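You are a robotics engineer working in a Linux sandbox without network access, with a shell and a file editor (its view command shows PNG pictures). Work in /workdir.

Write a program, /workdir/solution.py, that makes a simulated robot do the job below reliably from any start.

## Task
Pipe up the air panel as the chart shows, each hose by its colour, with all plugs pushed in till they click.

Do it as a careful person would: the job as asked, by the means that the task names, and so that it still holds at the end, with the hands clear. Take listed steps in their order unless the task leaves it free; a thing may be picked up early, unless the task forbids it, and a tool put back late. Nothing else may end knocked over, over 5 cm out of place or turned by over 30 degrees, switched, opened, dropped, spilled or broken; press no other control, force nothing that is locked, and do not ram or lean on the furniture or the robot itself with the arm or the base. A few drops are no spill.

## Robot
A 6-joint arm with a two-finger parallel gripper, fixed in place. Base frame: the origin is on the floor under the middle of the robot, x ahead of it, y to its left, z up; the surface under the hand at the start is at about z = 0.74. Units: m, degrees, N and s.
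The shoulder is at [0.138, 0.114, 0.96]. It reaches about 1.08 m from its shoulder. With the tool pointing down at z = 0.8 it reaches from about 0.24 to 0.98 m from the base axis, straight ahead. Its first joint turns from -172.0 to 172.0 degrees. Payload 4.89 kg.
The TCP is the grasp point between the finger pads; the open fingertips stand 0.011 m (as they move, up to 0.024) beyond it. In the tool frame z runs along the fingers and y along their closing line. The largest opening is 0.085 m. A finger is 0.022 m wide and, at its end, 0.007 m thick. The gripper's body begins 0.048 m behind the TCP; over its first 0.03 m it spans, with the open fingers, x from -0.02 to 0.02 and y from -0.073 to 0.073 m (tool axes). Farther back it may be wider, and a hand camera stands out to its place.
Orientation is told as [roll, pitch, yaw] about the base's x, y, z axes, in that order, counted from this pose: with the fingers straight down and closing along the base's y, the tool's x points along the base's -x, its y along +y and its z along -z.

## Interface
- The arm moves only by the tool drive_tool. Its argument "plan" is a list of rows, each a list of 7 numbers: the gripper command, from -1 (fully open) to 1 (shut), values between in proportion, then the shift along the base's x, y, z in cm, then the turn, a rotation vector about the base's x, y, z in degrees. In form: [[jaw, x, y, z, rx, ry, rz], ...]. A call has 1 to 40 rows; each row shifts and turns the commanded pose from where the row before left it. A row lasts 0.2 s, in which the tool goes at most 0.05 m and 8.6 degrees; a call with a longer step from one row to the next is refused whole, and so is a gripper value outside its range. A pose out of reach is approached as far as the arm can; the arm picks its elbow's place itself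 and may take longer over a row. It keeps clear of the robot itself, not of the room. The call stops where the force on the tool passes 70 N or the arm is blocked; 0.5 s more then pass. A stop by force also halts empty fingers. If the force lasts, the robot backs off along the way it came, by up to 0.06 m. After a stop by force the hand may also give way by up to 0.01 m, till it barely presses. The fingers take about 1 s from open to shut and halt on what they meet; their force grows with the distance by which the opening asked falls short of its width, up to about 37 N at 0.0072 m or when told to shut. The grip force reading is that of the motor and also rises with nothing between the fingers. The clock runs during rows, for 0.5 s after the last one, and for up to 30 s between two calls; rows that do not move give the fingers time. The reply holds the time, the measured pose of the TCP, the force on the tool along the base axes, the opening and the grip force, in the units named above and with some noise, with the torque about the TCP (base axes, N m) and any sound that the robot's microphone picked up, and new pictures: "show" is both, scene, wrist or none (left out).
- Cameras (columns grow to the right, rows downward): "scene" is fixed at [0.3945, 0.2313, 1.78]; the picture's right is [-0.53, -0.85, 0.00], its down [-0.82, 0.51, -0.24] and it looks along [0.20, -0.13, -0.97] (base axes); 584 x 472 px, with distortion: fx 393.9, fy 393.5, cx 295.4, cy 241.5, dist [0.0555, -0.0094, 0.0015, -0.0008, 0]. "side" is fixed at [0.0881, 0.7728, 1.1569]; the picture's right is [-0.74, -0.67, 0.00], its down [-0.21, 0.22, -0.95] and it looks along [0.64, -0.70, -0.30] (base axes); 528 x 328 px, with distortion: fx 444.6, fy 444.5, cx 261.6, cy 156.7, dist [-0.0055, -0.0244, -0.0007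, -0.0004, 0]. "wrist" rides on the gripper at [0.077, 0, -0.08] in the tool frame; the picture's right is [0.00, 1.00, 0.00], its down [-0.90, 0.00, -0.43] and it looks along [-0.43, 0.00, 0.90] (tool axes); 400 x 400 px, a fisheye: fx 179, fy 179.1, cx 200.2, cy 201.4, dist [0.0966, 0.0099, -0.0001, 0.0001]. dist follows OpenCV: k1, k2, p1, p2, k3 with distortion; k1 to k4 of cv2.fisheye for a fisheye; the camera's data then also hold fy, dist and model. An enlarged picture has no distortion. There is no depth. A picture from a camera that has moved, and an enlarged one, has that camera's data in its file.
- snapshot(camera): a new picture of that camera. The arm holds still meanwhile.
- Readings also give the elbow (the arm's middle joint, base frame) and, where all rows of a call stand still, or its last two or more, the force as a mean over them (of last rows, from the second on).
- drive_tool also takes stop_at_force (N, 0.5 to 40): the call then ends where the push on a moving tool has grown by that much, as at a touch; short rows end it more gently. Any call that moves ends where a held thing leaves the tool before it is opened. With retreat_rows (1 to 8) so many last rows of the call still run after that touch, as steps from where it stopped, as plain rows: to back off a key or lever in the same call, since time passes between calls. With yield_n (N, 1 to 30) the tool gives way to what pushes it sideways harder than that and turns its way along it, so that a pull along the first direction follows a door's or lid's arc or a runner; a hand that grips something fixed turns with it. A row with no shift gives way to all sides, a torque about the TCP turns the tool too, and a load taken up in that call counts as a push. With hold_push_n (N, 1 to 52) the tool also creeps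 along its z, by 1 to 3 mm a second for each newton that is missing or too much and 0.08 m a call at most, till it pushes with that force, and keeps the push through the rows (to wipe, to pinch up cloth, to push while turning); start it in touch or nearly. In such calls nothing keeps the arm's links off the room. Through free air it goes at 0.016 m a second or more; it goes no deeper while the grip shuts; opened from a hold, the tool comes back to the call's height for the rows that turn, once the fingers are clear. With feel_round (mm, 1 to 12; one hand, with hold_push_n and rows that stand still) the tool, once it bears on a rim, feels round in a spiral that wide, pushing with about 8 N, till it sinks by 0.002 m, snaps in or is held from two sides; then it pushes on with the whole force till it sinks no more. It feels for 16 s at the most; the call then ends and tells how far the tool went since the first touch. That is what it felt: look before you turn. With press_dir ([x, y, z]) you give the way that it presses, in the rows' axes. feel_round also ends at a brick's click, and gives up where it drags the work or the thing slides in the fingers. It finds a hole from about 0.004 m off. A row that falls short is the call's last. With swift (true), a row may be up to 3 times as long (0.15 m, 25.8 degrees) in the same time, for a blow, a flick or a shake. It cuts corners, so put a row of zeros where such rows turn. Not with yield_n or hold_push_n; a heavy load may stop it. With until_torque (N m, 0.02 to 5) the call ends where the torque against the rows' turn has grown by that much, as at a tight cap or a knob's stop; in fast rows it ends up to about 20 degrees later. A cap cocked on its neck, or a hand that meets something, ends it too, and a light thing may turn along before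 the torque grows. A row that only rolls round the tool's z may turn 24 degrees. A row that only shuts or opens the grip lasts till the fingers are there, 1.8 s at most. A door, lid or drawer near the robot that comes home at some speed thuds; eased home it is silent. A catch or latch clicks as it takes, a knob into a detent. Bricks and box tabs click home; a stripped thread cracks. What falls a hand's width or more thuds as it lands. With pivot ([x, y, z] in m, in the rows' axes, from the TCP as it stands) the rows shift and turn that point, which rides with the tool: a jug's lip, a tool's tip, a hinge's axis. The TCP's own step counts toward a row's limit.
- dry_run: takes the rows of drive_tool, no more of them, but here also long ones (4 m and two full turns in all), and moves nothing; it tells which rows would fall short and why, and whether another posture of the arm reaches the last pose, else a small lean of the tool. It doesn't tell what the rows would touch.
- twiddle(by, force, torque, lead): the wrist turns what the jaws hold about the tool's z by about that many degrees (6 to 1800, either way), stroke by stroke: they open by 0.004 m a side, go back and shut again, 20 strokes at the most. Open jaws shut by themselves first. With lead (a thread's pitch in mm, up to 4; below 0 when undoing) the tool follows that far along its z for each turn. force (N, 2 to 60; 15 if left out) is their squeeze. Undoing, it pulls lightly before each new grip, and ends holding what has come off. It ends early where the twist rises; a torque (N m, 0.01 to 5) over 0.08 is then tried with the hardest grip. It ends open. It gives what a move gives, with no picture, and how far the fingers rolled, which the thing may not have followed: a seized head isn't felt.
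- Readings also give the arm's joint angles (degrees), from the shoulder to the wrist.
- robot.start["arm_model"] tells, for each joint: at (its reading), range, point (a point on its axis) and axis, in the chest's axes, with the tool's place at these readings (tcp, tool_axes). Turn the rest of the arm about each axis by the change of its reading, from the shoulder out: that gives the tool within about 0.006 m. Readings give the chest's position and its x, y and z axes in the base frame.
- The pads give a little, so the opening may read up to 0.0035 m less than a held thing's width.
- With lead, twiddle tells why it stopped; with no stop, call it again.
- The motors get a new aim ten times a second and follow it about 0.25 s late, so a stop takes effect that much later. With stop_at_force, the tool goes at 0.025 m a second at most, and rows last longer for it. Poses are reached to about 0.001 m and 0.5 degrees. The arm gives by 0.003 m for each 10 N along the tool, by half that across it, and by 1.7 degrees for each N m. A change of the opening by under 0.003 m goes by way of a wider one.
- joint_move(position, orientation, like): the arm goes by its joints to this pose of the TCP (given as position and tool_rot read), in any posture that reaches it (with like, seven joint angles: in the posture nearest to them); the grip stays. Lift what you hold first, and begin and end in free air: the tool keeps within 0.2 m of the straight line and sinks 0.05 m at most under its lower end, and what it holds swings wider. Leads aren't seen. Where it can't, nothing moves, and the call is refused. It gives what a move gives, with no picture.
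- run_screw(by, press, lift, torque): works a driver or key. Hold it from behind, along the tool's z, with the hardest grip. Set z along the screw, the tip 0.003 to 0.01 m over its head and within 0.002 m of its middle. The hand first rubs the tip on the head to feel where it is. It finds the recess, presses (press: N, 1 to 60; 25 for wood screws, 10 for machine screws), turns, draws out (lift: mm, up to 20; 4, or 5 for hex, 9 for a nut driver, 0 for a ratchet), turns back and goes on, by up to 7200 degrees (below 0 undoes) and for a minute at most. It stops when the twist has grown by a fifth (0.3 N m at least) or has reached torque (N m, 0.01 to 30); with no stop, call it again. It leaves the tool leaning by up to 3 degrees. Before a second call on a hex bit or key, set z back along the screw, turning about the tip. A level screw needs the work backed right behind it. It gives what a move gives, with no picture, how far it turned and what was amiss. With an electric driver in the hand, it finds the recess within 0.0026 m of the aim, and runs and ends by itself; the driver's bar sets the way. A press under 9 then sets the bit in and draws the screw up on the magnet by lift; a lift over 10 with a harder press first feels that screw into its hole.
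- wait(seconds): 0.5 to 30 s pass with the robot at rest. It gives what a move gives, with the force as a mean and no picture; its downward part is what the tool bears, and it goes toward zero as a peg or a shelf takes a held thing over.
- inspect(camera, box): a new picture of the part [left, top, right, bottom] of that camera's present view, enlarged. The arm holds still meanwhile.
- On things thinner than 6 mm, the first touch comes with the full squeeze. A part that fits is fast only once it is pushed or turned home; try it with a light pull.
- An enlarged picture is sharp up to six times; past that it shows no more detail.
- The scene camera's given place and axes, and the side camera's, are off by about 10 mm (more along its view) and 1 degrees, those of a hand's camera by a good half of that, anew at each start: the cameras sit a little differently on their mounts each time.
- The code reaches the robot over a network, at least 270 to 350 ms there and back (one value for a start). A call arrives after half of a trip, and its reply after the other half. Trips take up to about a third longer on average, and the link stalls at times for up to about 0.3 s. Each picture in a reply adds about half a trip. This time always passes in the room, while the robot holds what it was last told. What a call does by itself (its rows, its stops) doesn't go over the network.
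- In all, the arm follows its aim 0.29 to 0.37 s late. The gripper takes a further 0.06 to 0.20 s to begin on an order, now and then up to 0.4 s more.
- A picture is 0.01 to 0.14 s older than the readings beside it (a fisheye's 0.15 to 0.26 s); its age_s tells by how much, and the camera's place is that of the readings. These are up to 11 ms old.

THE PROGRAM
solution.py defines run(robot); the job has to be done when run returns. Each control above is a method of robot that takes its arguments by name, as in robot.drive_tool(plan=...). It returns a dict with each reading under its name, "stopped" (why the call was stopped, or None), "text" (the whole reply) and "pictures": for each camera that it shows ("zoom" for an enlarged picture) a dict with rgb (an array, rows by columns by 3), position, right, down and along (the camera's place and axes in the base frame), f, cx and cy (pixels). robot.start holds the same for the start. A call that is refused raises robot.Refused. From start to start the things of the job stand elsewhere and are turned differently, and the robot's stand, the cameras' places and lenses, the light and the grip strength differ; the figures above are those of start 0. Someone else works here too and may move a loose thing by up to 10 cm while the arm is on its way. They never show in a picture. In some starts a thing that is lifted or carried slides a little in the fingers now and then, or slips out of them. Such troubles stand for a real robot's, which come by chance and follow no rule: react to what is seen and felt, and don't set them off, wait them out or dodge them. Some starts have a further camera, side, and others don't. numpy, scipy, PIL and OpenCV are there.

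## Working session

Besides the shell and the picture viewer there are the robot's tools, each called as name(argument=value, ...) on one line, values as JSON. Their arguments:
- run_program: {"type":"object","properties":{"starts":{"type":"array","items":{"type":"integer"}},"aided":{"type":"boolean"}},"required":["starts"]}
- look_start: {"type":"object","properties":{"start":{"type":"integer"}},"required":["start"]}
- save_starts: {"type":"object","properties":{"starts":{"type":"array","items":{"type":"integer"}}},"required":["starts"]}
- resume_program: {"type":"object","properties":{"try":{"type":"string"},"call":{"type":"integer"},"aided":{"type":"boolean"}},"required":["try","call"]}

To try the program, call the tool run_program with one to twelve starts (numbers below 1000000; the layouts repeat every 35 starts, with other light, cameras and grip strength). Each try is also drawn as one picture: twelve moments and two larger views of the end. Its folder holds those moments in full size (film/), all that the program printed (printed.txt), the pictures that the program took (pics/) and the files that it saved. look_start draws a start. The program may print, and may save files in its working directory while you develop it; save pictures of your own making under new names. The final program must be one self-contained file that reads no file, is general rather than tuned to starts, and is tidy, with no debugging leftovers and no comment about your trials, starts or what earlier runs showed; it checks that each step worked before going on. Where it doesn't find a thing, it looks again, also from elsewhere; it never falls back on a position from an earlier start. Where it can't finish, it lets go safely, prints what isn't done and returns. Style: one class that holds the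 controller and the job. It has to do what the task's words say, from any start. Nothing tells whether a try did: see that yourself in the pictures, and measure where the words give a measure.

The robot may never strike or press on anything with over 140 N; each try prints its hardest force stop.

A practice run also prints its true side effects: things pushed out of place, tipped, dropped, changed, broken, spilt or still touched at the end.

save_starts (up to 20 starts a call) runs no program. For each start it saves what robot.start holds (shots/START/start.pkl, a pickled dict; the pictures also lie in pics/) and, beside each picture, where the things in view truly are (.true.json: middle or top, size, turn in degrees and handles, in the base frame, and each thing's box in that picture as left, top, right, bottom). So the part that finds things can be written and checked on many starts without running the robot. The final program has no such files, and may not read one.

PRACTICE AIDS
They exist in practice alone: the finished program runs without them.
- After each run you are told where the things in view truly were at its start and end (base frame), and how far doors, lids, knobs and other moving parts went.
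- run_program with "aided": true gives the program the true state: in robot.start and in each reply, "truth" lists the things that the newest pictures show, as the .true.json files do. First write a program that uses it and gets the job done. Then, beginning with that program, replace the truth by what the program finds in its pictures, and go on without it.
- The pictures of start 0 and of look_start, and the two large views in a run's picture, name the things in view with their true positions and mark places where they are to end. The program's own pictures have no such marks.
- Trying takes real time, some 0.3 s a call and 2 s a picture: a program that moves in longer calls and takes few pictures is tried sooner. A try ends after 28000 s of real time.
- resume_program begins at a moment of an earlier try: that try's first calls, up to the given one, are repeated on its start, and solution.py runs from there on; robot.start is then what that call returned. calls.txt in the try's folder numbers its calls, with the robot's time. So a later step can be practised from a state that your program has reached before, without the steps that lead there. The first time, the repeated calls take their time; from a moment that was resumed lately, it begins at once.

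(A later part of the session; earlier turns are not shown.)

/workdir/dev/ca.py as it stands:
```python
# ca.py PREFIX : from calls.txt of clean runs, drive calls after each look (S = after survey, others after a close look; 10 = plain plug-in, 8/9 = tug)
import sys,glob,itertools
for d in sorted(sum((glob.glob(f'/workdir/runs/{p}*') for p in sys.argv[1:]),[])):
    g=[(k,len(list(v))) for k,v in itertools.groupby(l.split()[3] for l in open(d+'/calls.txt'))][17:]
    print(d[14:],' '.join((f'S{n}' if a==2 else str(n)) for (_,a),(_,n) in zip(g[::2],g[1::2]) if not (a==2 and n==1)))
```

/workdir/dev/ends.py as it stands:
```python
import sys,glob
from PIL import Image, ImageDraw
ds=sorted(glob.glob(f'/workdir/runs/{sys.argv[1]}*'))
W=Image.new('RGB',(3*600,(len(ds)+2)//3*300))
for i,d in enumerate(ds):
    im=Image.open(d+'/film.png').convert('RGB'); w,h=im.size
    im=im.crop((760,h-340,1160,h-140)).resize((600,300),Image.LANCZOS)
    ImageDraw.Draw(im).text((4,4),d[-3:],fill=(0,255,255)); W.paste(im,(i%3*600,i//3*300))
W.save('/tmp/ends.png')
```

View /tmp/ends.png

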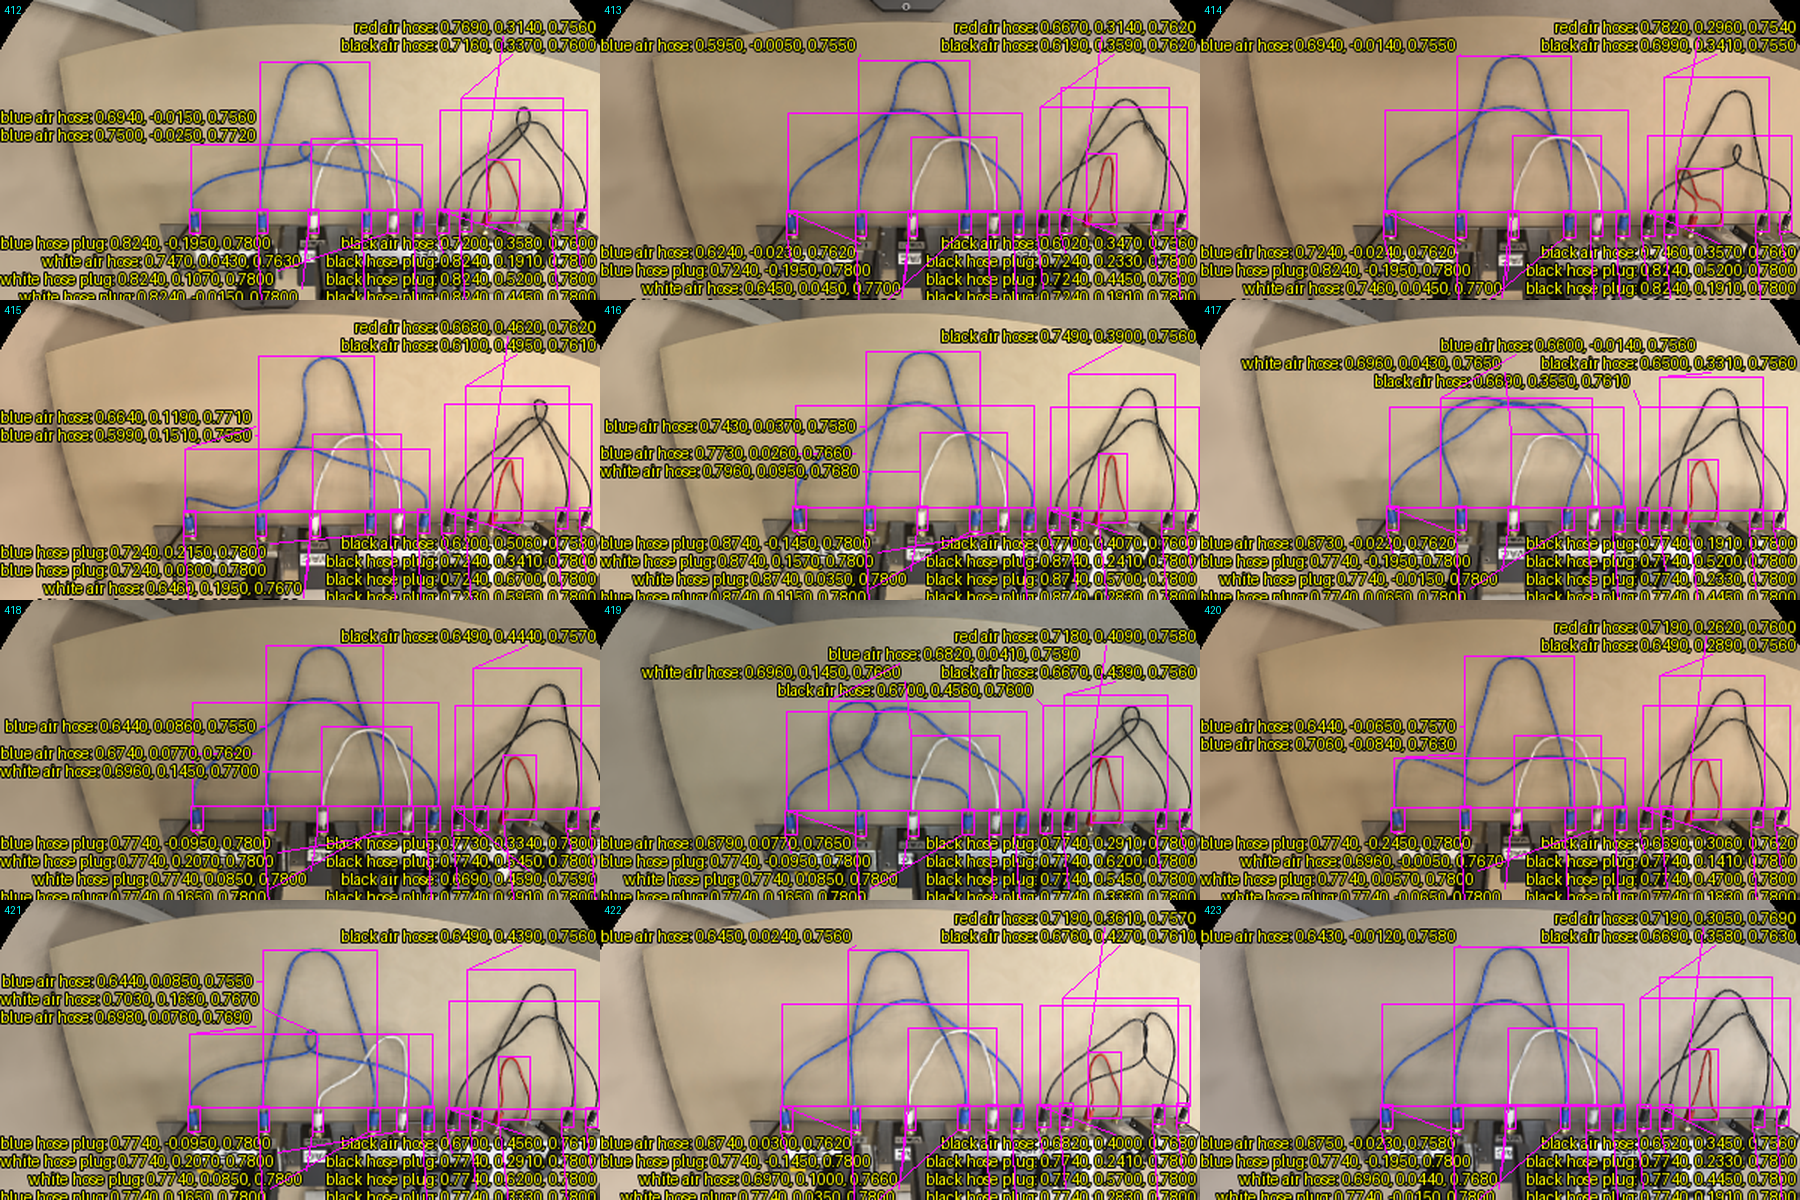

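run_program(starts=[424,425,426,427,428,429,430,431,432,433,434,435])

```text
start 424: the program ran to its end; ended at 1356 s after 531 calls; force stops 0; side effects: none; picture: runs/037_start424/film.png
truly, at the start (base frame, m): black air hose middle [0.554, 0.494, 0.742]; black hose plug middle [0.518, 0.361, 0.747], turned 4.0 degrees; black hose plug middle [0.574, 0.357, 0.747], turned 6.0 degrees; black air hose middle [0.706, 0.596, 0.742]; black hose plug middle [0.659, 0.466, 0.747], turned -1.0 degrees; black hose plug middle [0.714, 0.458, 0.747], turned 1.0 degrees; blue air hose middle [0.478, -0.048, 0.742]; blue hose plug middle [0.507, 0.087, 0.747], turned 157.0 degrees; blue hose plug middle [0.558, 0.064, 0.747], turned 157.0 degrees; white air hose middle [0.523, 0.166, 0.743]; white hose plug middle [0.525, 0.253, 0.747], turned -73.0 degrees; white hose plug middle [0.578, 0.234, 0.747], turned -139.0 degrees; blue air hose middle [0.596, -0.015, 0.742]; blue hose plug middle [0.657, 0.109, 0.747], turned 154.0 degrees; blue hose plug middle [0.701, 0.074, 0.747], turned 151.0 degrees; red air hose middle [0.661, 0.347, 0.746]
truly, at the end (base frame, m): black air hose middle [0.689, 0.399, 0.782]; black hose plug middle [0.724, 0.283, 0.78], turned -89.0 degrees; black hose plug middle [0.724, 0.569, 0.78], turned 93.0 degrees; black air hose middle [0.631, 0.359, 0.769]; black hose plug middle [0.721, 0.495, 0.779], turned 96.0 degrees; black hose plug middle [0.724, 0.241, 0.78], turned -91.0 degrees; blue air hose middle [0.625, 0.027, 0.76]; blue hose plug middle [0.724, 0.199, 0.78], turned -75.0 degrees; blue hose plug middle [0.724, -0.145, 0.78], turned 92.0 degrees; white air hose middle [0.646, 0.096, 0.77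]; white hose plug middle [0.724, 0.157, 0.78], turned -91.0 degrees; white hose plug middle [0.724, 0.035, 0.78], turned -92.0 degrees; blue air hose middle [0.594, 0.039, 0.756]; blue hose plug middle [0.724, 0.115, 0.78], turned -110.0 degrees; blue hose plug middle [0.724, -0.04, 0.78], turned -91.0 degrees; red air hose middle [0.669, 0.364, 0.755]
Not done: the right hose is not fully home in STOP IN.

start 425: the program ran to its end; ended at 562 s after 211 calls; force stops 0; side effects: none; picture: runs/037_start425/film.png
truly, at the start (base frame, m): black air hose middle [0.537, 0.628, 0.742]; black hose plug middle [0.541, 0.49, 0.747], turned 21.0 degrees; black hose plug middle [0.596, 0.503, 0.747], turned 24.0 degrees; black air hose middle [0.637, 0.617, 0.742]; black hose plug middle [0.645, 0.479, 0.747], turned 22.0 degrees; black hose plug middle [0.699, 0.493, 0.747], turned 24.0 degrees; blue air hose middle [0.675, 0.015, 0.742]; blue hose plug middle [0.66, 0.153, 0.747], turned -167.0 degrees; blue hose plug middle [0.716, 0.148, 0.747], turned -32.0 degrees; white air hose middle [0.62, 0.177, 0.743]; white hose plug middle [0.583, 0.255, 0.747], turned -98.0 degrees; white hose plug middle [0.639, 0.262, 0.747], turned -67.0 degrees; blue air hose middle [0.744, -0.062, 0.743]; blue hose plug middle [0.694, 0.067, 0.748], turned 100.0 degrees; blue hose plug middle [0.751, 0.077, 0.747], turned -141.0 degrees; red air hose middle [0.722, 0.381, 0.746]
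truly, at the end (base frame, m): black air hose middle [0.67, 0.456, 0.76]; black hose plug middle [0.774, 0.291, 0.78], turned -95.0 degrees; black hose plug middle [0.774, 0.62, 0.78], turned -92.0 degrees; black air hose middle [0.649, 0.439, 0.755]; black hose plug middle [0.774, 0.333, 0.779], turned -139.0 degrees; black hose plug middle [0.774, 0.545, 0.78], turned 102.0 degrees; blue air hose middle [0.675, 0.076, 0.759]; blue hose plug middle [0.774, 0.249, 0.78], turned 116.0 degrees; blue hose plug middle [0.774, -0.095, 0.78], turned -101.0 degrees; white air hose middle [0.696, 0.146, 0.77]; white hose plug middle [0.774, 0.207, 0.781], turned 76.0 degrees; white hose plug middle [0.774, 0.085, 0.78], turned -109.0 degrees; blue air hose middle [0.645, 0.078, 0.755]; blue hose plug middle [0.774, 0.165, 0.78], turned -87.0 degrees; blue hose plug middle [0.774, 0.01, 0.78], turned -91.0 degrees; red air hose middle [0.719, 0.413, 0.757]
All hoses are plugged in.

start 426: the program ran to its end; ended at 592 s after 223 calls; force stops 0; side effects: none; picture: runs/037_start426/film.png
truly, at the start (base frame, m): black air hose middle [0.605, 0.52, 0.742]; black hose plug middle [0.579, 0.384, 0.747], turned 8.0 degrees; black hose plug middle [0.635, 0.385, 0.747], turned 11.0 degrees; black air hose middle [0.722, 0.434, 0.742]; black hose plug middle [0.685, 0.3, 0.747], turned 4.0 degrees; black hose plug middle [0.741, 0.297, 0.747], turned 6.0 degrees; blue air hose middle [0.638, -0.163, 0.742]; blue hose plug middle [0.601, -0.029, 0.747], turned -163.0 degrees; blue hose plug middle [0.657, -0.025, 0.747], turned -167.0 degrees; white air hose middle [0.643, 0.125, 0.743]; white hose plug middle [0.638, 0.212, 0.747], turned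 -68.0 degrees; white hose plug middle [0.692, 0.197, 0.747], turned -134.0 degrees; blue air hose middle [0.708, -0.055, 0.742]; blue hose plug middle [0.624, 0.058, 0.747], turned -150.0 degrees; blue hose plug middle [0.677, 0.076, 0.747], turned -156.0 degrees; red air hose middle [0.781, 0.271, 0.746]
truly, at the end (base frame, m): black air hose middle [0.72, 0.356, 0.761]; black hose plug middle [0.824, 0.191, 0.78], turned -95.0 degrees; black hose plug middle [0.824, 0.52, 0.78], turned -89.0 degrees; black air hose middle [0.699, 0.339, 0.756]; black hose plug middle [0.824, 0.233, 0.78], turned -90.0 degrees; black hose plug middle [0.824, 0.445, 0.78], turned -67.0 degrees; blue air hose middle [0.723, -0.024, 0.765]; blue hose plug middle [0.824, 0.149, 0.78], turned 78.0 degrees; blue hose plug middle [0.824, -0.195, 0.78], turned 159.0 degrees; white air hose middle [0.746, 0.045, 0.767]; white hose plug middle [0.824, 0.107, 0.78], turned 88.0 degrees; white hose plug middle [0.824, -0.015, 0.78], turned 81.0 degrees; blue air hose middle [0.695, -0.025, 0.757]; blue hose plug middle [0.824, 0.065, 0.78], turned -95.0 degrees; blue hose plug middle [0.824, -0.09, 0.78], turned -95.0 degrees; red air hose middle [0.768, 0.312, 0.759]
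All hoses are plugged in.

start 427: the program ran to its end; ended at 511 s after 183 calls; force stops 0; side effects: none; picture: runs/037_start427/film.png
truly, at the start (base frame, m): black air hose middle [0.584, 0.475, 0.742]; black hose plug middle [0.579, 0.336, 0.747], turned 18.0 degrees; black hose plug middle [0.634, 0.346, 0.747], turned 19.0 degrees; black air hose middle [0.763, 0.432, 0.742]; black hose plug middle [0.689, 0.315, 0.747], turned -13.0 degrees; black hose plug middle [0.741, 0.295, 0.747], turned -11.0 degrees; blue air hose middle [0.644, -0.045, 0.742]; blue hose plug middle [0.684, 0.082, 0.747], turned 163.0 degrees; blue hose plug middle [0.737, 0.062, 0.747], turned 167.0 degrees; white air hose middle [0.652, 0.15, 0.743]; white hose plug middle [0.615, 0.229, 0.747], turned -45.0 degrees; white hose plug middle [0.671, 0.235, 0.747], turned -111.0 degrees; blue air hose middle [0.764, -0.154, 0.742]; blue hose plug middle [0.686, -0.04, 0.747], turned -11.0 degrees; blue hose plug middle [0.738, -0.018, 0.747], turned -150.0 degrees; red air hose middle [0.769, 0.271, 0.746]
truly, at the end (base frame, m): black air hose middle [0.719, 0.356, 0.761]; black hose plug middle [0.824, 0.191, 0.78], turned -91.0 degrees; black hose plug middle [0.824, 0.52, 0.78], turned -91.0 degrees; black air hose middle [0.699, 0.339, 0.756]; black hose plug middle [0.824, 0.233, 0.78], turned 80.0 degrees; black hose plug middle [0.824, 0.445, 0.78], turned 97.0 degrees; blue air hose middle [0.726, -0.02, 0.759]; blue hose plug middle [0.824, 0.149, 0.78], turned 91.0 degrees; blue hose plug middle [0.824, -0.195, 0.78], turned 91.0 degrees; white air hose middle [0.745, 0.046, 0.773]; white hose plug middle [0.824, 0.107, 0.78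], turned 90.0 degrees; white hose plug middle [0.824, -0.015, 0.78], turned -91.0 degrees; blue air hose middle [0.693, -0.013, 0.758]; blue hose plug middle [0.824, 0.065, 0.78], turned -85.0 degrees; blue hose plug middle [0.824, -0.09, 0.78], turned 93.0 degrees; red air hose middle [0.766, 0.314, 0.758]
All hoses are plugged in.

start 428: the program ran to its end; ended at 558 s after 209 calls; force stops 0; side effects: none; picture: runs/037_start428/film.png
truly, at the start (base frame, m): black air hose middle [0.689, 0.528, 0.742]; black hose plug middle [0.658, 0.388, 0.747], turned 0.0 degrees; black hose plug middle [0.714, 0.397, 0.747], turned 33.0 degrees; black air hose middle [0.767, 0.597, 0.742]; black hose plug middle [0.748, 0.47, 0.747], turned 14.0 degrees; black hose plug middle [0.803, 0.454, 0.747], turned -180.0 degrees; blue air hose middle [0.632, -0.044, 0.742]; blue hose plug middle [0.666, 0.091, 0.747], turned 154.0 degrees; blue hose plug middle [0.716, 0.066, 0.747], turned 154.0 degrees; white air hose middle [0.752, 0.222, 0.743]; white hose plug middle [0.693, 0.287, 0.747], turned -12.0 degrees; white hose plug middle [0.745, 0.309, 0.747], turned -29.0 degrees; blue air hose middle [0.81, -0.155, 0.742]; blue hose plug middle [0.785, -0.018, 0.747], turned -171.0 degrees; blue hose plug middle [0.841, -0.02, 0.747], turned -172.0 degrees; red air hose middle [0.807, 0.335, 0.748]
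truly, at the end (base frame, m): black air hose middle [0.77, 0.407, 0.76]; black hose plug middle [0.874, 0.241, 0.78], turned -85.0 degrees; black hose plug middle [0.874, 0.57, 0.78], turned -92.0 degrees; black air hose middle [0.749, 0.39, 0.755]; black hose plug middle [0.874, 0.283, 0.779], turned -104.0 degrees; black hose plug middle [0.874, 0.495, 0.78], turned -91.0 degrees; blue air hose middle [0.775, 0.026, 0.758]; blue hose plug middle [0.874, 0.199, 0.78], turned 90.0 degrees; blue hose plug middle [0.874, -0.145, 0.78], turned 92.0 degrees; white air hose middle [0.796, 0.095, 0.768]; white hose plug middle [0.874, 0.157, 0.78], turned 90.0 degrees; white hose plug middle [0.874, 0.035, 0.78], turned -94.0 degrees; blue air hose middle [0.743, 0.039, 0.758]; blue hose plug middle [0.874, 0.115, 0.78], turned 75.0 degrees; blue hose plug middle [0.874, -0.04, 0.78], turned -92.0 degrees; red air hose middle [0.817, 0.366, 0.762]
All hoses are plugged in.

start 429: the program ran to its end; ended at 607 s after 221 calls; force stops 0; side effects: none; picture: runs/037_start429/film.png
truly, at the start (base frame, m): black air hose middle [0.612, 0.574, 0.742]; black hose plug middle [0.581, 0.439, 0.747], turned 6.0 degrees; black hose plug middle [0.637, 0.437, 0.747], turned 8.0 degrees; black air hose middle [0.785, 0.561, 0.742]; black hose plug middle [0.71, 0.444, 0.747], turned -14.0 degrees; black hose plug middle [0.762, 0.424, 0.747], turned -12.0 degrees; blue air hose middle [0.654, -0.039, 0.743]; blue hose plug middle [0.617, 0.11, 0.747], turned -100.0 degrees; blue hose plug middle [0.672, 0.079, 0.747], turned 9.0 degrees; white air hose middle [0.669, 0.25, 0.743]; white hose plug middle [0.636, 0.33, 0.747], turned -55.0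 degrees; white hose plug middle [0.692, 0.334, 0.747], turned -119.0 degrees; blue air hose middle [0.718, -0.058, 0.743]; blue hose plug middle [0.715, 0.074, 0.747], turned -14.0 degrees; blue hose plug middle [0.771, 0.075, 0.747], turned -12.0 degrees; red air hose middle [0.765, 0.317, 0.749]
truly, at the end (base frame, m): black air hose middle [0.72, 0.407, 0.76]; black hose plug middle [0.824, 0.241, 0.78], turned -93.0 degrees; black hose plug middle [0.824, 0.57, 0.78], turned -90.0 degrees; black air hose middle [0.7, 0.39, 0.756]; black hose plug middle [0.824, 0.283, 0.78], turned -82.0 degrees; black hose plug middle [0.824, 0.495, 0.78], turned -89.0 degrees; blue air hose middle [0.737, 0.023, 0.77]; blue hose plug middle [0.824, -0.145, 0.78], turned -103.0 degrees; blue hose plug middle [0.824, 0.199, 0.78], turned 90.0 degrees; white air hose middle [0.748, 0.096, 0.762]; white hose plug middle [0.824, 0.157, 0.78], turned 91.0 degrees; white hose plug middle [0.824, 0.035, 0.78], turned 178.0 degrees; blue air hose middle [0.695, 0.047, 0.758]; blue hose plug middle [0.824, 0.115, 0.78], turned 91.0 degrees; blue hose plug middle [0.824, -0.04, 0.78], turned -94.0 degrees; red air hose middle [0.766, 0.363, 0.761]
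All hoses are plugged in.

start 430: the program ran to its end; ended at 588 s after 231 calls; force stops 0; side effects: none; picture: runs/037_start430/film.png
truly, at the start (base frame, m): black air hose middle [0.615, 0.512, 0.742]; black hose plug middle [0.618, 0.374, 0.747], turned 21.0 degrees; black hose plug middle [0.673, 0.386, 0.747], turned 23.0 degrees; black air hose middle [0.786, 0.582, 0.742]; black hose plug middle [0.73, 0.458, 0.747], turned -15.0 degrees; black hose plug middle [0.783, 0.441, 0.747], turned -12.0 degrees; blue air hose middle [0.706, -0.187, 0.744]; blue hose plug middle [0.649, -0.078, 0.747], turned -177.0 degrees; blue hose plug middle [0.721, -0.033, 0.747], turned 178.0 degrees; white air hose middle [0.657, 0.212, 0.743]; white hose plug middle [0.66, 0.299, 0.747], turned -74.0 degrees; white hose plug middle [0.713, 0.279, 0.747], turned -139.0 degrees; blue air hose middle [0.721, -0.103, 0.742]; blue hose plug middle [0.71, 0.031, 0.747], turned -13.0 degrees; blue hose plug middle [0.766, 0.032, 0.747], turned -137.0 degrees; red air hose middle [0.791, 0.302, 0.75]
truly, at the end (base frame, m): black air hose middle [0.72, 0.406, 0.762]; black hose plug middle [0.824, 0.241, 0.78], turned -80.0 degrees; black hose plug middle [0.824, 0.57, 0.78], turned -90.0 degrees; black air hose middle [0.699, 0.381, 0.757]; black hose plug middle [0.824, 0.283, 0.779], turned 136.0 degrees; black hose plug middle [0.823, 0.494, 0.78], turned -99.0 degrees; blue air hose middle [0.695, 0.028, 0.756]; blue hose plug middle [0.824, 0.115, 0.78], turned -91.0 degrees; blue hose plug middle [0.824, -0.04, 0.78], turned 93.0 degrees; white air hose middle [0.747, 0.095, 0.766]; white hose plug middle [0.824, 0.157, 0.78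], turned 89.0 degrees; white hose plug middle [0.824, 0.035, 0.78], turned 68.0 degrees; blue air hose middle [0.724, 0.027, 0.763]; blue hose plug middle [0.824, 0.199, 0.78], turned 84.0 degrees; blue hose plug middle [0.824, -0.145, 0.78], turned 94.0 degrees; red air hose middle [0.768, 0.36, 0.763]
All hoses are plugged in.

start 431: the program ran to its end; ended at 627 s after 248 calls; force stops 0; side effects: none; picture: runs/037_start431/film.png
truly, at the start (base frame, m): black air hose middle [0.675, 0.547, 0.743]; black hose plug middle [0.629, 0.416, 0.747], turned -8.0 degrees; black hose plug middle [0.691, 0.408, 0.747], turned 6.0 degrees; black air hose middle [0.632, 0.429, 0.742]; black hose plug middle [0.641, 0.291, 0.747], turned 19.0 degrees; black hose plug middle [0.695, 0.305, 0.747], turned 21.0 degrees; blue air hose middle [0.539, -0.235, 0.742]; blue hose plug middle [0.541, -0.096, 0.747], turned 178.0 degrees; blue hose plug middle [0.596, -0.109, 0.747], turned 177.0 degrees; white air hose middle [0.639, 0.139, 0.743]; white hose plug middle [0.627, 0.225, 0.747], turned -80.0 degrees; white hose plug middle [0.682, 0.215, 0.747], turned -176.0 degrees; blue air hose middle [0.69, -0.25, 0.742]; blue hose plug middle [0.66, -0.114, 0.747], turned -169.0 degrees; blue hose plug middle [0.716, -0.114, 0.747], turned -170.0 degrees; red air hose middle [0.726, 0.239, 0.746]
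truly, at the end (base frame, m): black air hose middle [0.65, 0.295, 0.755]; black hose plug middle [0.774, 0.183, 0.78], turned 93.0 degrees; black hose plug middle [0.774, 0.395, 0.78], turned 107.0 degrees; black air hose middle [0.67, 0.305, 0.76]; black hose plug middle [0.774, 0.141, 0.78], turned 103.0 degrees; black hose plug middle [0.774, 0.47, 0.78], turned -91.0 degrees; blue air hose middle [0.674, -0.073, 0.763]; blue hose plug middle [0.774, 0.099, 0.78], turned -92.0 degrees; blue hose plug middle [0.774, -0.245, 0.78], turned -97.0 degrees; white air hose middle [0.71, -0.002, 0.768]; white hose plug middle [0.774, -0.065, 0.78], turned 88.0 degrees; white hose plug middle [0.774, 0.057, 0.78], turned -89.0 degrees; blue air hose middle [0.644, -0.068, 0.756]; blue hose plug middle [0.774, 0.015, 0.78], turned 99.0 degrees; blue hose plug middle [0.774, -0.14, 0.78], turned -92.0 degrees; red air hose middle [0.728, 0.257, 0.76]
All hoses are plugged in.

start 432: the program ran to its end; ended at 601 s after 221 calls; force stops 0; side effects: none; picture: runs/037_start432/film.png
truly, at the start (base frame, m): black air hose middle [0.524, 0.429, 0.743]; black hose plug middle [0.496, 0.29, 0.747], turned 179.0 degrees; black hose plug middle [0.552, 0.297, 0.747], turned 179.0 degrees; black air hose middle [0.581, 0.514, 0.743]; black hose plug middle [0.578, 0.38, 0.747], turned 12.0 degrees; black hose plug middle [0.633, 0.381, 0.747], turned 149.0 degrees; blue air hose middle [0.545, -0.127, 0.742]; blue hose plug middle [0.481, -0.004, 0.747], turned -154.0 degrees; blue hose plug middle [0.535, 0.011, 0.747], turned -155.0 degrees; white air hose middle [0.596, 0.07, 0.743]; white hose plug middle [0.532, 0.13, 0.747], turned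 -25.0 degrees; white hose plug middle [0.582, 0.156, 0.747], turned -90.0 degrees; blue air hose middle [0.662, -0.208, 0.742]; blue hose plug middle [0.634, -0.073, 0.747], turned -169.0 degrees; blue hose plug middle [0.69, -0.072, 0.747], turned -170.0 degrees; red air hose middle [0.693, 0.27, 0.746]
truly, at the end (base frame, m): black air hose middle [0.633, 0.344, 0.767]; black hose plug middle [0.724, 0.191, 0.78], turned 96.0 degrees; black hose plug middle [0.724, 0.52, 0.78], turned -98.0 degrees; black air hose middle [0.623, 0.368, 0.76]; black hose plug middle [0.724, 0.233, 0.78], turned 93.0 degrees; black hose plug middle [0.724, 0.445, 0.78], turned 131.0 degrees; blue air hose middle [0.623, -0.023, 0.764]; blue hose plug middle [0.724, 0.149, 0.78], turned 95.0 degrees; blue hose plug middle [0.724, -0.195, 0.78], turned 104.0 degrees; white air hose middle [0.646, 0.045, 0.767]; white hose plug middle [0.724, 0.107, 0.78], turned 90.0 degrees; white hose plug middle [0.724, -0.015, 0.78], turned -93.0 degrees; blue air hose middle [0.594, -0.014, 0.757]; blue hose plug middle [0.724, 0.065, 0.78], turned 90.0 degrees; blue hose plug middle [0.724, -0.09, 0.78], turned -91.0 degrees; red air hose middle [0.67, 0.311, 0.756]
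All hoses are plugged in.

start 433: the program ran to its end; ended at 594 s after 223 calls; force stops 0; side effects: none; picture: runs/037_start433/film.png
truly, at the start (base frame, m): black air hose middle [0.513, 0.453, 0.74]; black hose plug middle [0.545, 0.318, 0.747], turned -153.0 degrees; black hose plug middle [0.595, 0.343, 0.747], turned -154.0 degrees; black air hose middle [0.73, 0.456, 0.742]; black hose plug middle [0.713, 0.319, 0.747], turned 163.0 degrees; black hose plug middle [0.769, 0.323, 0.747], turned 12.0 degrees; blue air hose middle [0.603, -0.162, 0.742]; blue hose plug middle [0.534, -0.042, 0.747], turned -151.0 degrees; blue hose plug middle [0.588, -0.025, 0.747], turned -152.0 degrees; white air hose middle [0.552, 0.052, 0.743]; white hose plug middle [0.58, 0.134, 0.747], turned -91.0 degrees; white hose plug middle [0.625, 0.099, 0.747], turned -156.0 degrees; blue air hose middle [0.678, -0.058, 0.742]; blue hose plug middle [0.688, 0.08, 0.747], turned 175.0 degrees; blue hose plug middle [0.742, 0.065, 0.747], turned 174.0 degrees; red air hose middle [0.723, 0.287, 0.746]
truly, at the end (base frame, m): black air hose middle [0.706, 0.386, 0.762]; black hose plug middle [0.774, 0.445, 0.78], turned -90.0 degrees; black hose plug middle [0.774, 0.233, 0.78], turned 91.0 degrees; black air hose middle [0.715, 0.378, 0.762]; black hose plug middle [0.774, 0.52, 0.78], turned 91.0 degrees; black hose plug middle [0.774, 0.191, 0.779], turned -92.0 degrees; blue air hose middle [0.674, -0.021, 0.761]; blue hose plug middle [0.774, 0.149, 0.78], turned 86.0 degrees; blue hose plug middle [0.774, -0.195, 0.78], turned -91.0 degrees; white air hose middle [0.696, 0.045, 0.768]; white hose plug middle [0.774, 0.107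, 0.78], turned 90.0 degrees; white hose plug middle [0.774, -0.015, 0.78], turned 98.0 degrees; blue air hose middle [0.644, -0.014, 0.756]; blue hose plug middle [0.774, 0.065, 0.78], turned 93.0 degrees; blue hose plug middle [0.774, -0.09, 0.78], turned -91.0 degrees; red air hose middle [0.721, 0.308, 0.76]
All hoses are plugged in.

start 434: the program ran to its end; ended at 638 s after 250 calls; force stops 0; side effects: none; picture: runs/037_start434/film.png
truly, at the start (base frame, m): black air hose middle [0.607, 0.666, 0.742]; black hose plug middle [0.613, 0.518, 0.747], turned 12.0 degrees; black hose plug middle [0.649, 0.549, 0.747], turned 4.0 degrees; black air hose middle [0.702, 0.593, 0.742]; black hose plug middle [0.707, 0.461, 0.747], turned -164.0 degrees; black hose plug middle [0.765, 0.463, 0.747], turned 28.0 degrees; blue air hose middle [0.576, -0.096, 0.742]; blue hose plug middle [0.613, 0.038, 0.747], turned 153.0 degrees; blue hose plug middle [0.663, 0.012, 0.747], turned 153.0 degrees; white air hose middle [0.677, 0.122, 0.743]; white hose plug middle [0.644, 0.203, 0.747], turned -49.0 degrees; white hose plug middle [0.699, 0.206, 0.747], turned -115.0 degrees; blue air hose middle [0.795, -0.026, 0.742]; blue hose plug middle [0.719, 0.078, 0.747], turned -130.0 degrees; blue hose plug middle [0.762, 0.114, 0.747], turned -134.0 degrees; red air hose middle [0.754, 0.395, 0.746]
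truly, at the end (base frame, m): black air hose middle [0.72, 0.456, 0.758]; black hose plug middle [0.823, 0.291, 0.779], turned 115.0 degrees; black hose plug middle [0.824, 0.62, 0.78], turned -89.0 degrees; black air hose middle [0.699, 0.441, 0.756]; black hose plug middle [0.824, 0.333, 0.78], turned -93.0 degrees; black hose plug middle [0.824, 0.545, 0.78], turned -92.0 degrees; blue air hose middle [0.723, 0.079, 0.763]; blue hose plug middle [0.824, 0.249, 0.78], turned 86.0 degrees; blue hose plug middle [0.824, -0.095, 0.78], turned 92.0 degrees; white air hose middle [0.746, 0.145, 0.769]; white hose plug middle [0.824, 0.207, 0.78], turned 87.0 degrees; white hose plug middle [0.824, 0.085, 0.78], turned -87.0 degrees; blue air hose middle [0.695, 0.094, 0.756]; blue hose plug middle [0.824, 0.165, 0.78], turned 93.0 degrees; blue hose plug middle [0.824, 0.01, 0.78], turned -93.0 degrees; red air hose middle [0.769, 0.412, 0.759]
All hoses are plugged in.

start 435: the program ran to its end; ended at 570 s after 221 calls; force stops 0; side effects: none; picture: runs/037_start435/film.png
truly, at the start (base frame, m): black air hose middle [0.529, 0.557, 0.742]; black hose plug middle [0.489, 0.417, 0.747], turned 168.0 degrees; black hose plug middle [0.568, 0.428, 0.747], turned -7.0 degrees; black air hose middle [0.573, 0.468, 0.743]; black hose plug middle [0.611, 0.333, 0.747], turned -146.0 degrees; black hose plug middle [0.661, 0.365, 0.747], turned -160.0 degrees; blue air hose middle [0.547, -0.23, 0.742]; blue hose plug middle [0.513, -0.096, 0.747], turned -167.0 degrees; blue hose plug middle [0.569, -0.093, 0.747], turned -168.0 degrees; white air hose middle [0.536, 0.147, 0.743]; white hose plug middle [0.532, 0.234, 0.747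], turned -69.0 degrees; white hose plug middle [0.586, 0.219, 0.747], turned -134.0 degrees; blue air hose middle [0.644, -0.207, 0.742]; blue hose plug middle [0.651, -0.068, 0.747], turned 176.0 degrees; blue hose plug middle [0.705, -0.083, 0.747], turned 175.0 degrees; red air hose middle [0.671, 0.285, 0.746]
truly, at the end (base frame, m): black air hose middle [0.62, 0.358, 0.762]; black hose plug middle [0.724, 0.191, 0.78], turned 102.0 degrees; black hose plug middle [0.724, 0.52, 0.78], turned -97.0 degrees; black air hose middle [0.603, 0.347, 0.756]; black hose plug middle [0.724, 0.233, 0.779], turned -105.0 degrees; black hose plug middle [0.724, 0.445, 0.78], turned -92.0 degrees; blue air hose middle [0.623, -0.024, 0.763]; blue hose plug middle [0.724, 0.149, 0.78], turned 91.0 degrees; blue hose plug middle [0.724, -0.195, 0.78], turned 92.0 degrees; white air hose middle [0.647, 0.045, 0.765]; white hose plug middle [0.724, 0.107, 0.78], turned 89.0 degrees; white hose plug middle [0.724, -0.015, 0.78], turned 101.0 degrees; blue air hose middle [0.594, -0.014, 0.756]; blue hose plug middle [0.724, 0.065, 0.78], turned 94.0 degrees; blue hose plug middle [0.724, -0.09, 0.78], turned -94.0 degrees; red air hose middle [0.669, 0.313, 0.757]
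All hoses are plugged in.
```

```bash
cd /workdir; ls; ls runs | tail -30; cmp solution.py dev/solution_final_v11.py && echo same; wc -l solution.py; python3 dev/ends.py 037; python3 dev/ca.py 037
```

```text
__pycache__
dev
pics
runs
shots
solution.py
start0
034_start62
034_start8
035_start53
035_start55
035_start57
035_start66
036_start412
036_start413
036_start414
036_start415
036_start416
036_start417
036_start418
036_start419
036_start420
036_start421
036_start422
036_start423
037_start424
037_start425
037_start426
037_start427
037_start428
037_start429
037_start430
037_start431
037_start432
037_start433
037_start434
037_start435
same
1114 solution.py
037_start424 1 1 1 1 1 1 1 1 1 10 10 10 10 10 10 10 10 1 8 10 1 9 S8 10 1 8 9 S8 S15 S27 8 8 1 25 1 8 1 6 6 10 6 6 S8 S8 9 9 9 8 10
037_start425 10 10 10 10 10 10 10 1 8 10 10 10 1 8 10
037_start426 10 10 10 10 1 8 10 10 10 10 1 8 10 10 8 10
037_start427 10 10 10 10 10 10 10 10 10 10 10
037_start428 10 10 10 10 10 10 8 10 10 10 10 1 8 10
037_start429 10 10 10 10 10 8 8 10 10 10 1 8 10 10 10
037_start430 10 10 10 10 10 8 10 10 10 10 10 1 9 7 S8 10
037_start431 10 10 10 10 1 8 10 10 8 10 10 1 9 10 S8 1 8 10 10
037_start432 10 10 10 10 10 10 8 10 1 8 10 8 10 10 10
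037_start433 1 6 10 10 10 10 1 8 10 10 10 10 10 10 1 8 10
037_start434 10 1 8 10 8 10 10 10 8 10 10 10 1 5 10 10 1 6 16
037_start435 10 10 8 10 10 10 10 8 10 10 1 8 10 10 10
```

```bash
cd /workdir; ls runs/037_start424 runs/037_start424/pics | head -40; ls runs/037_start424/pics | wc -l
```

```text
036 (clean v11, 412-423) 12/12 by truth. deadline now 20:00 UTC
runs/037_start424:
calls.txt
film
film.png
pics
printed.txt
solution.py

runs/037_start424/pics:
000_scene.json
000_scene.png
000_side.json
000_side.png
000_wrist.json
000_wrist.png
004_zoom.json
004_zoom.png
006_zoom.json
006_zoom.png
009_zoom.json
009_zoom.png
011_zoom.json
011_zoom.png
014_zoom.json
014_zoom.png
016_zoom.json
016_zoom.png
019_zoom.json
019_zoom.png
021_zoom.json
021_zoom.png
024_wrist.json
024_wrist.png
027_zoom.json
027_zoom.png
029_zoom.json
029_zoom.png
032_zoom.json
032_zoom.png
034_zoom.json
276
```

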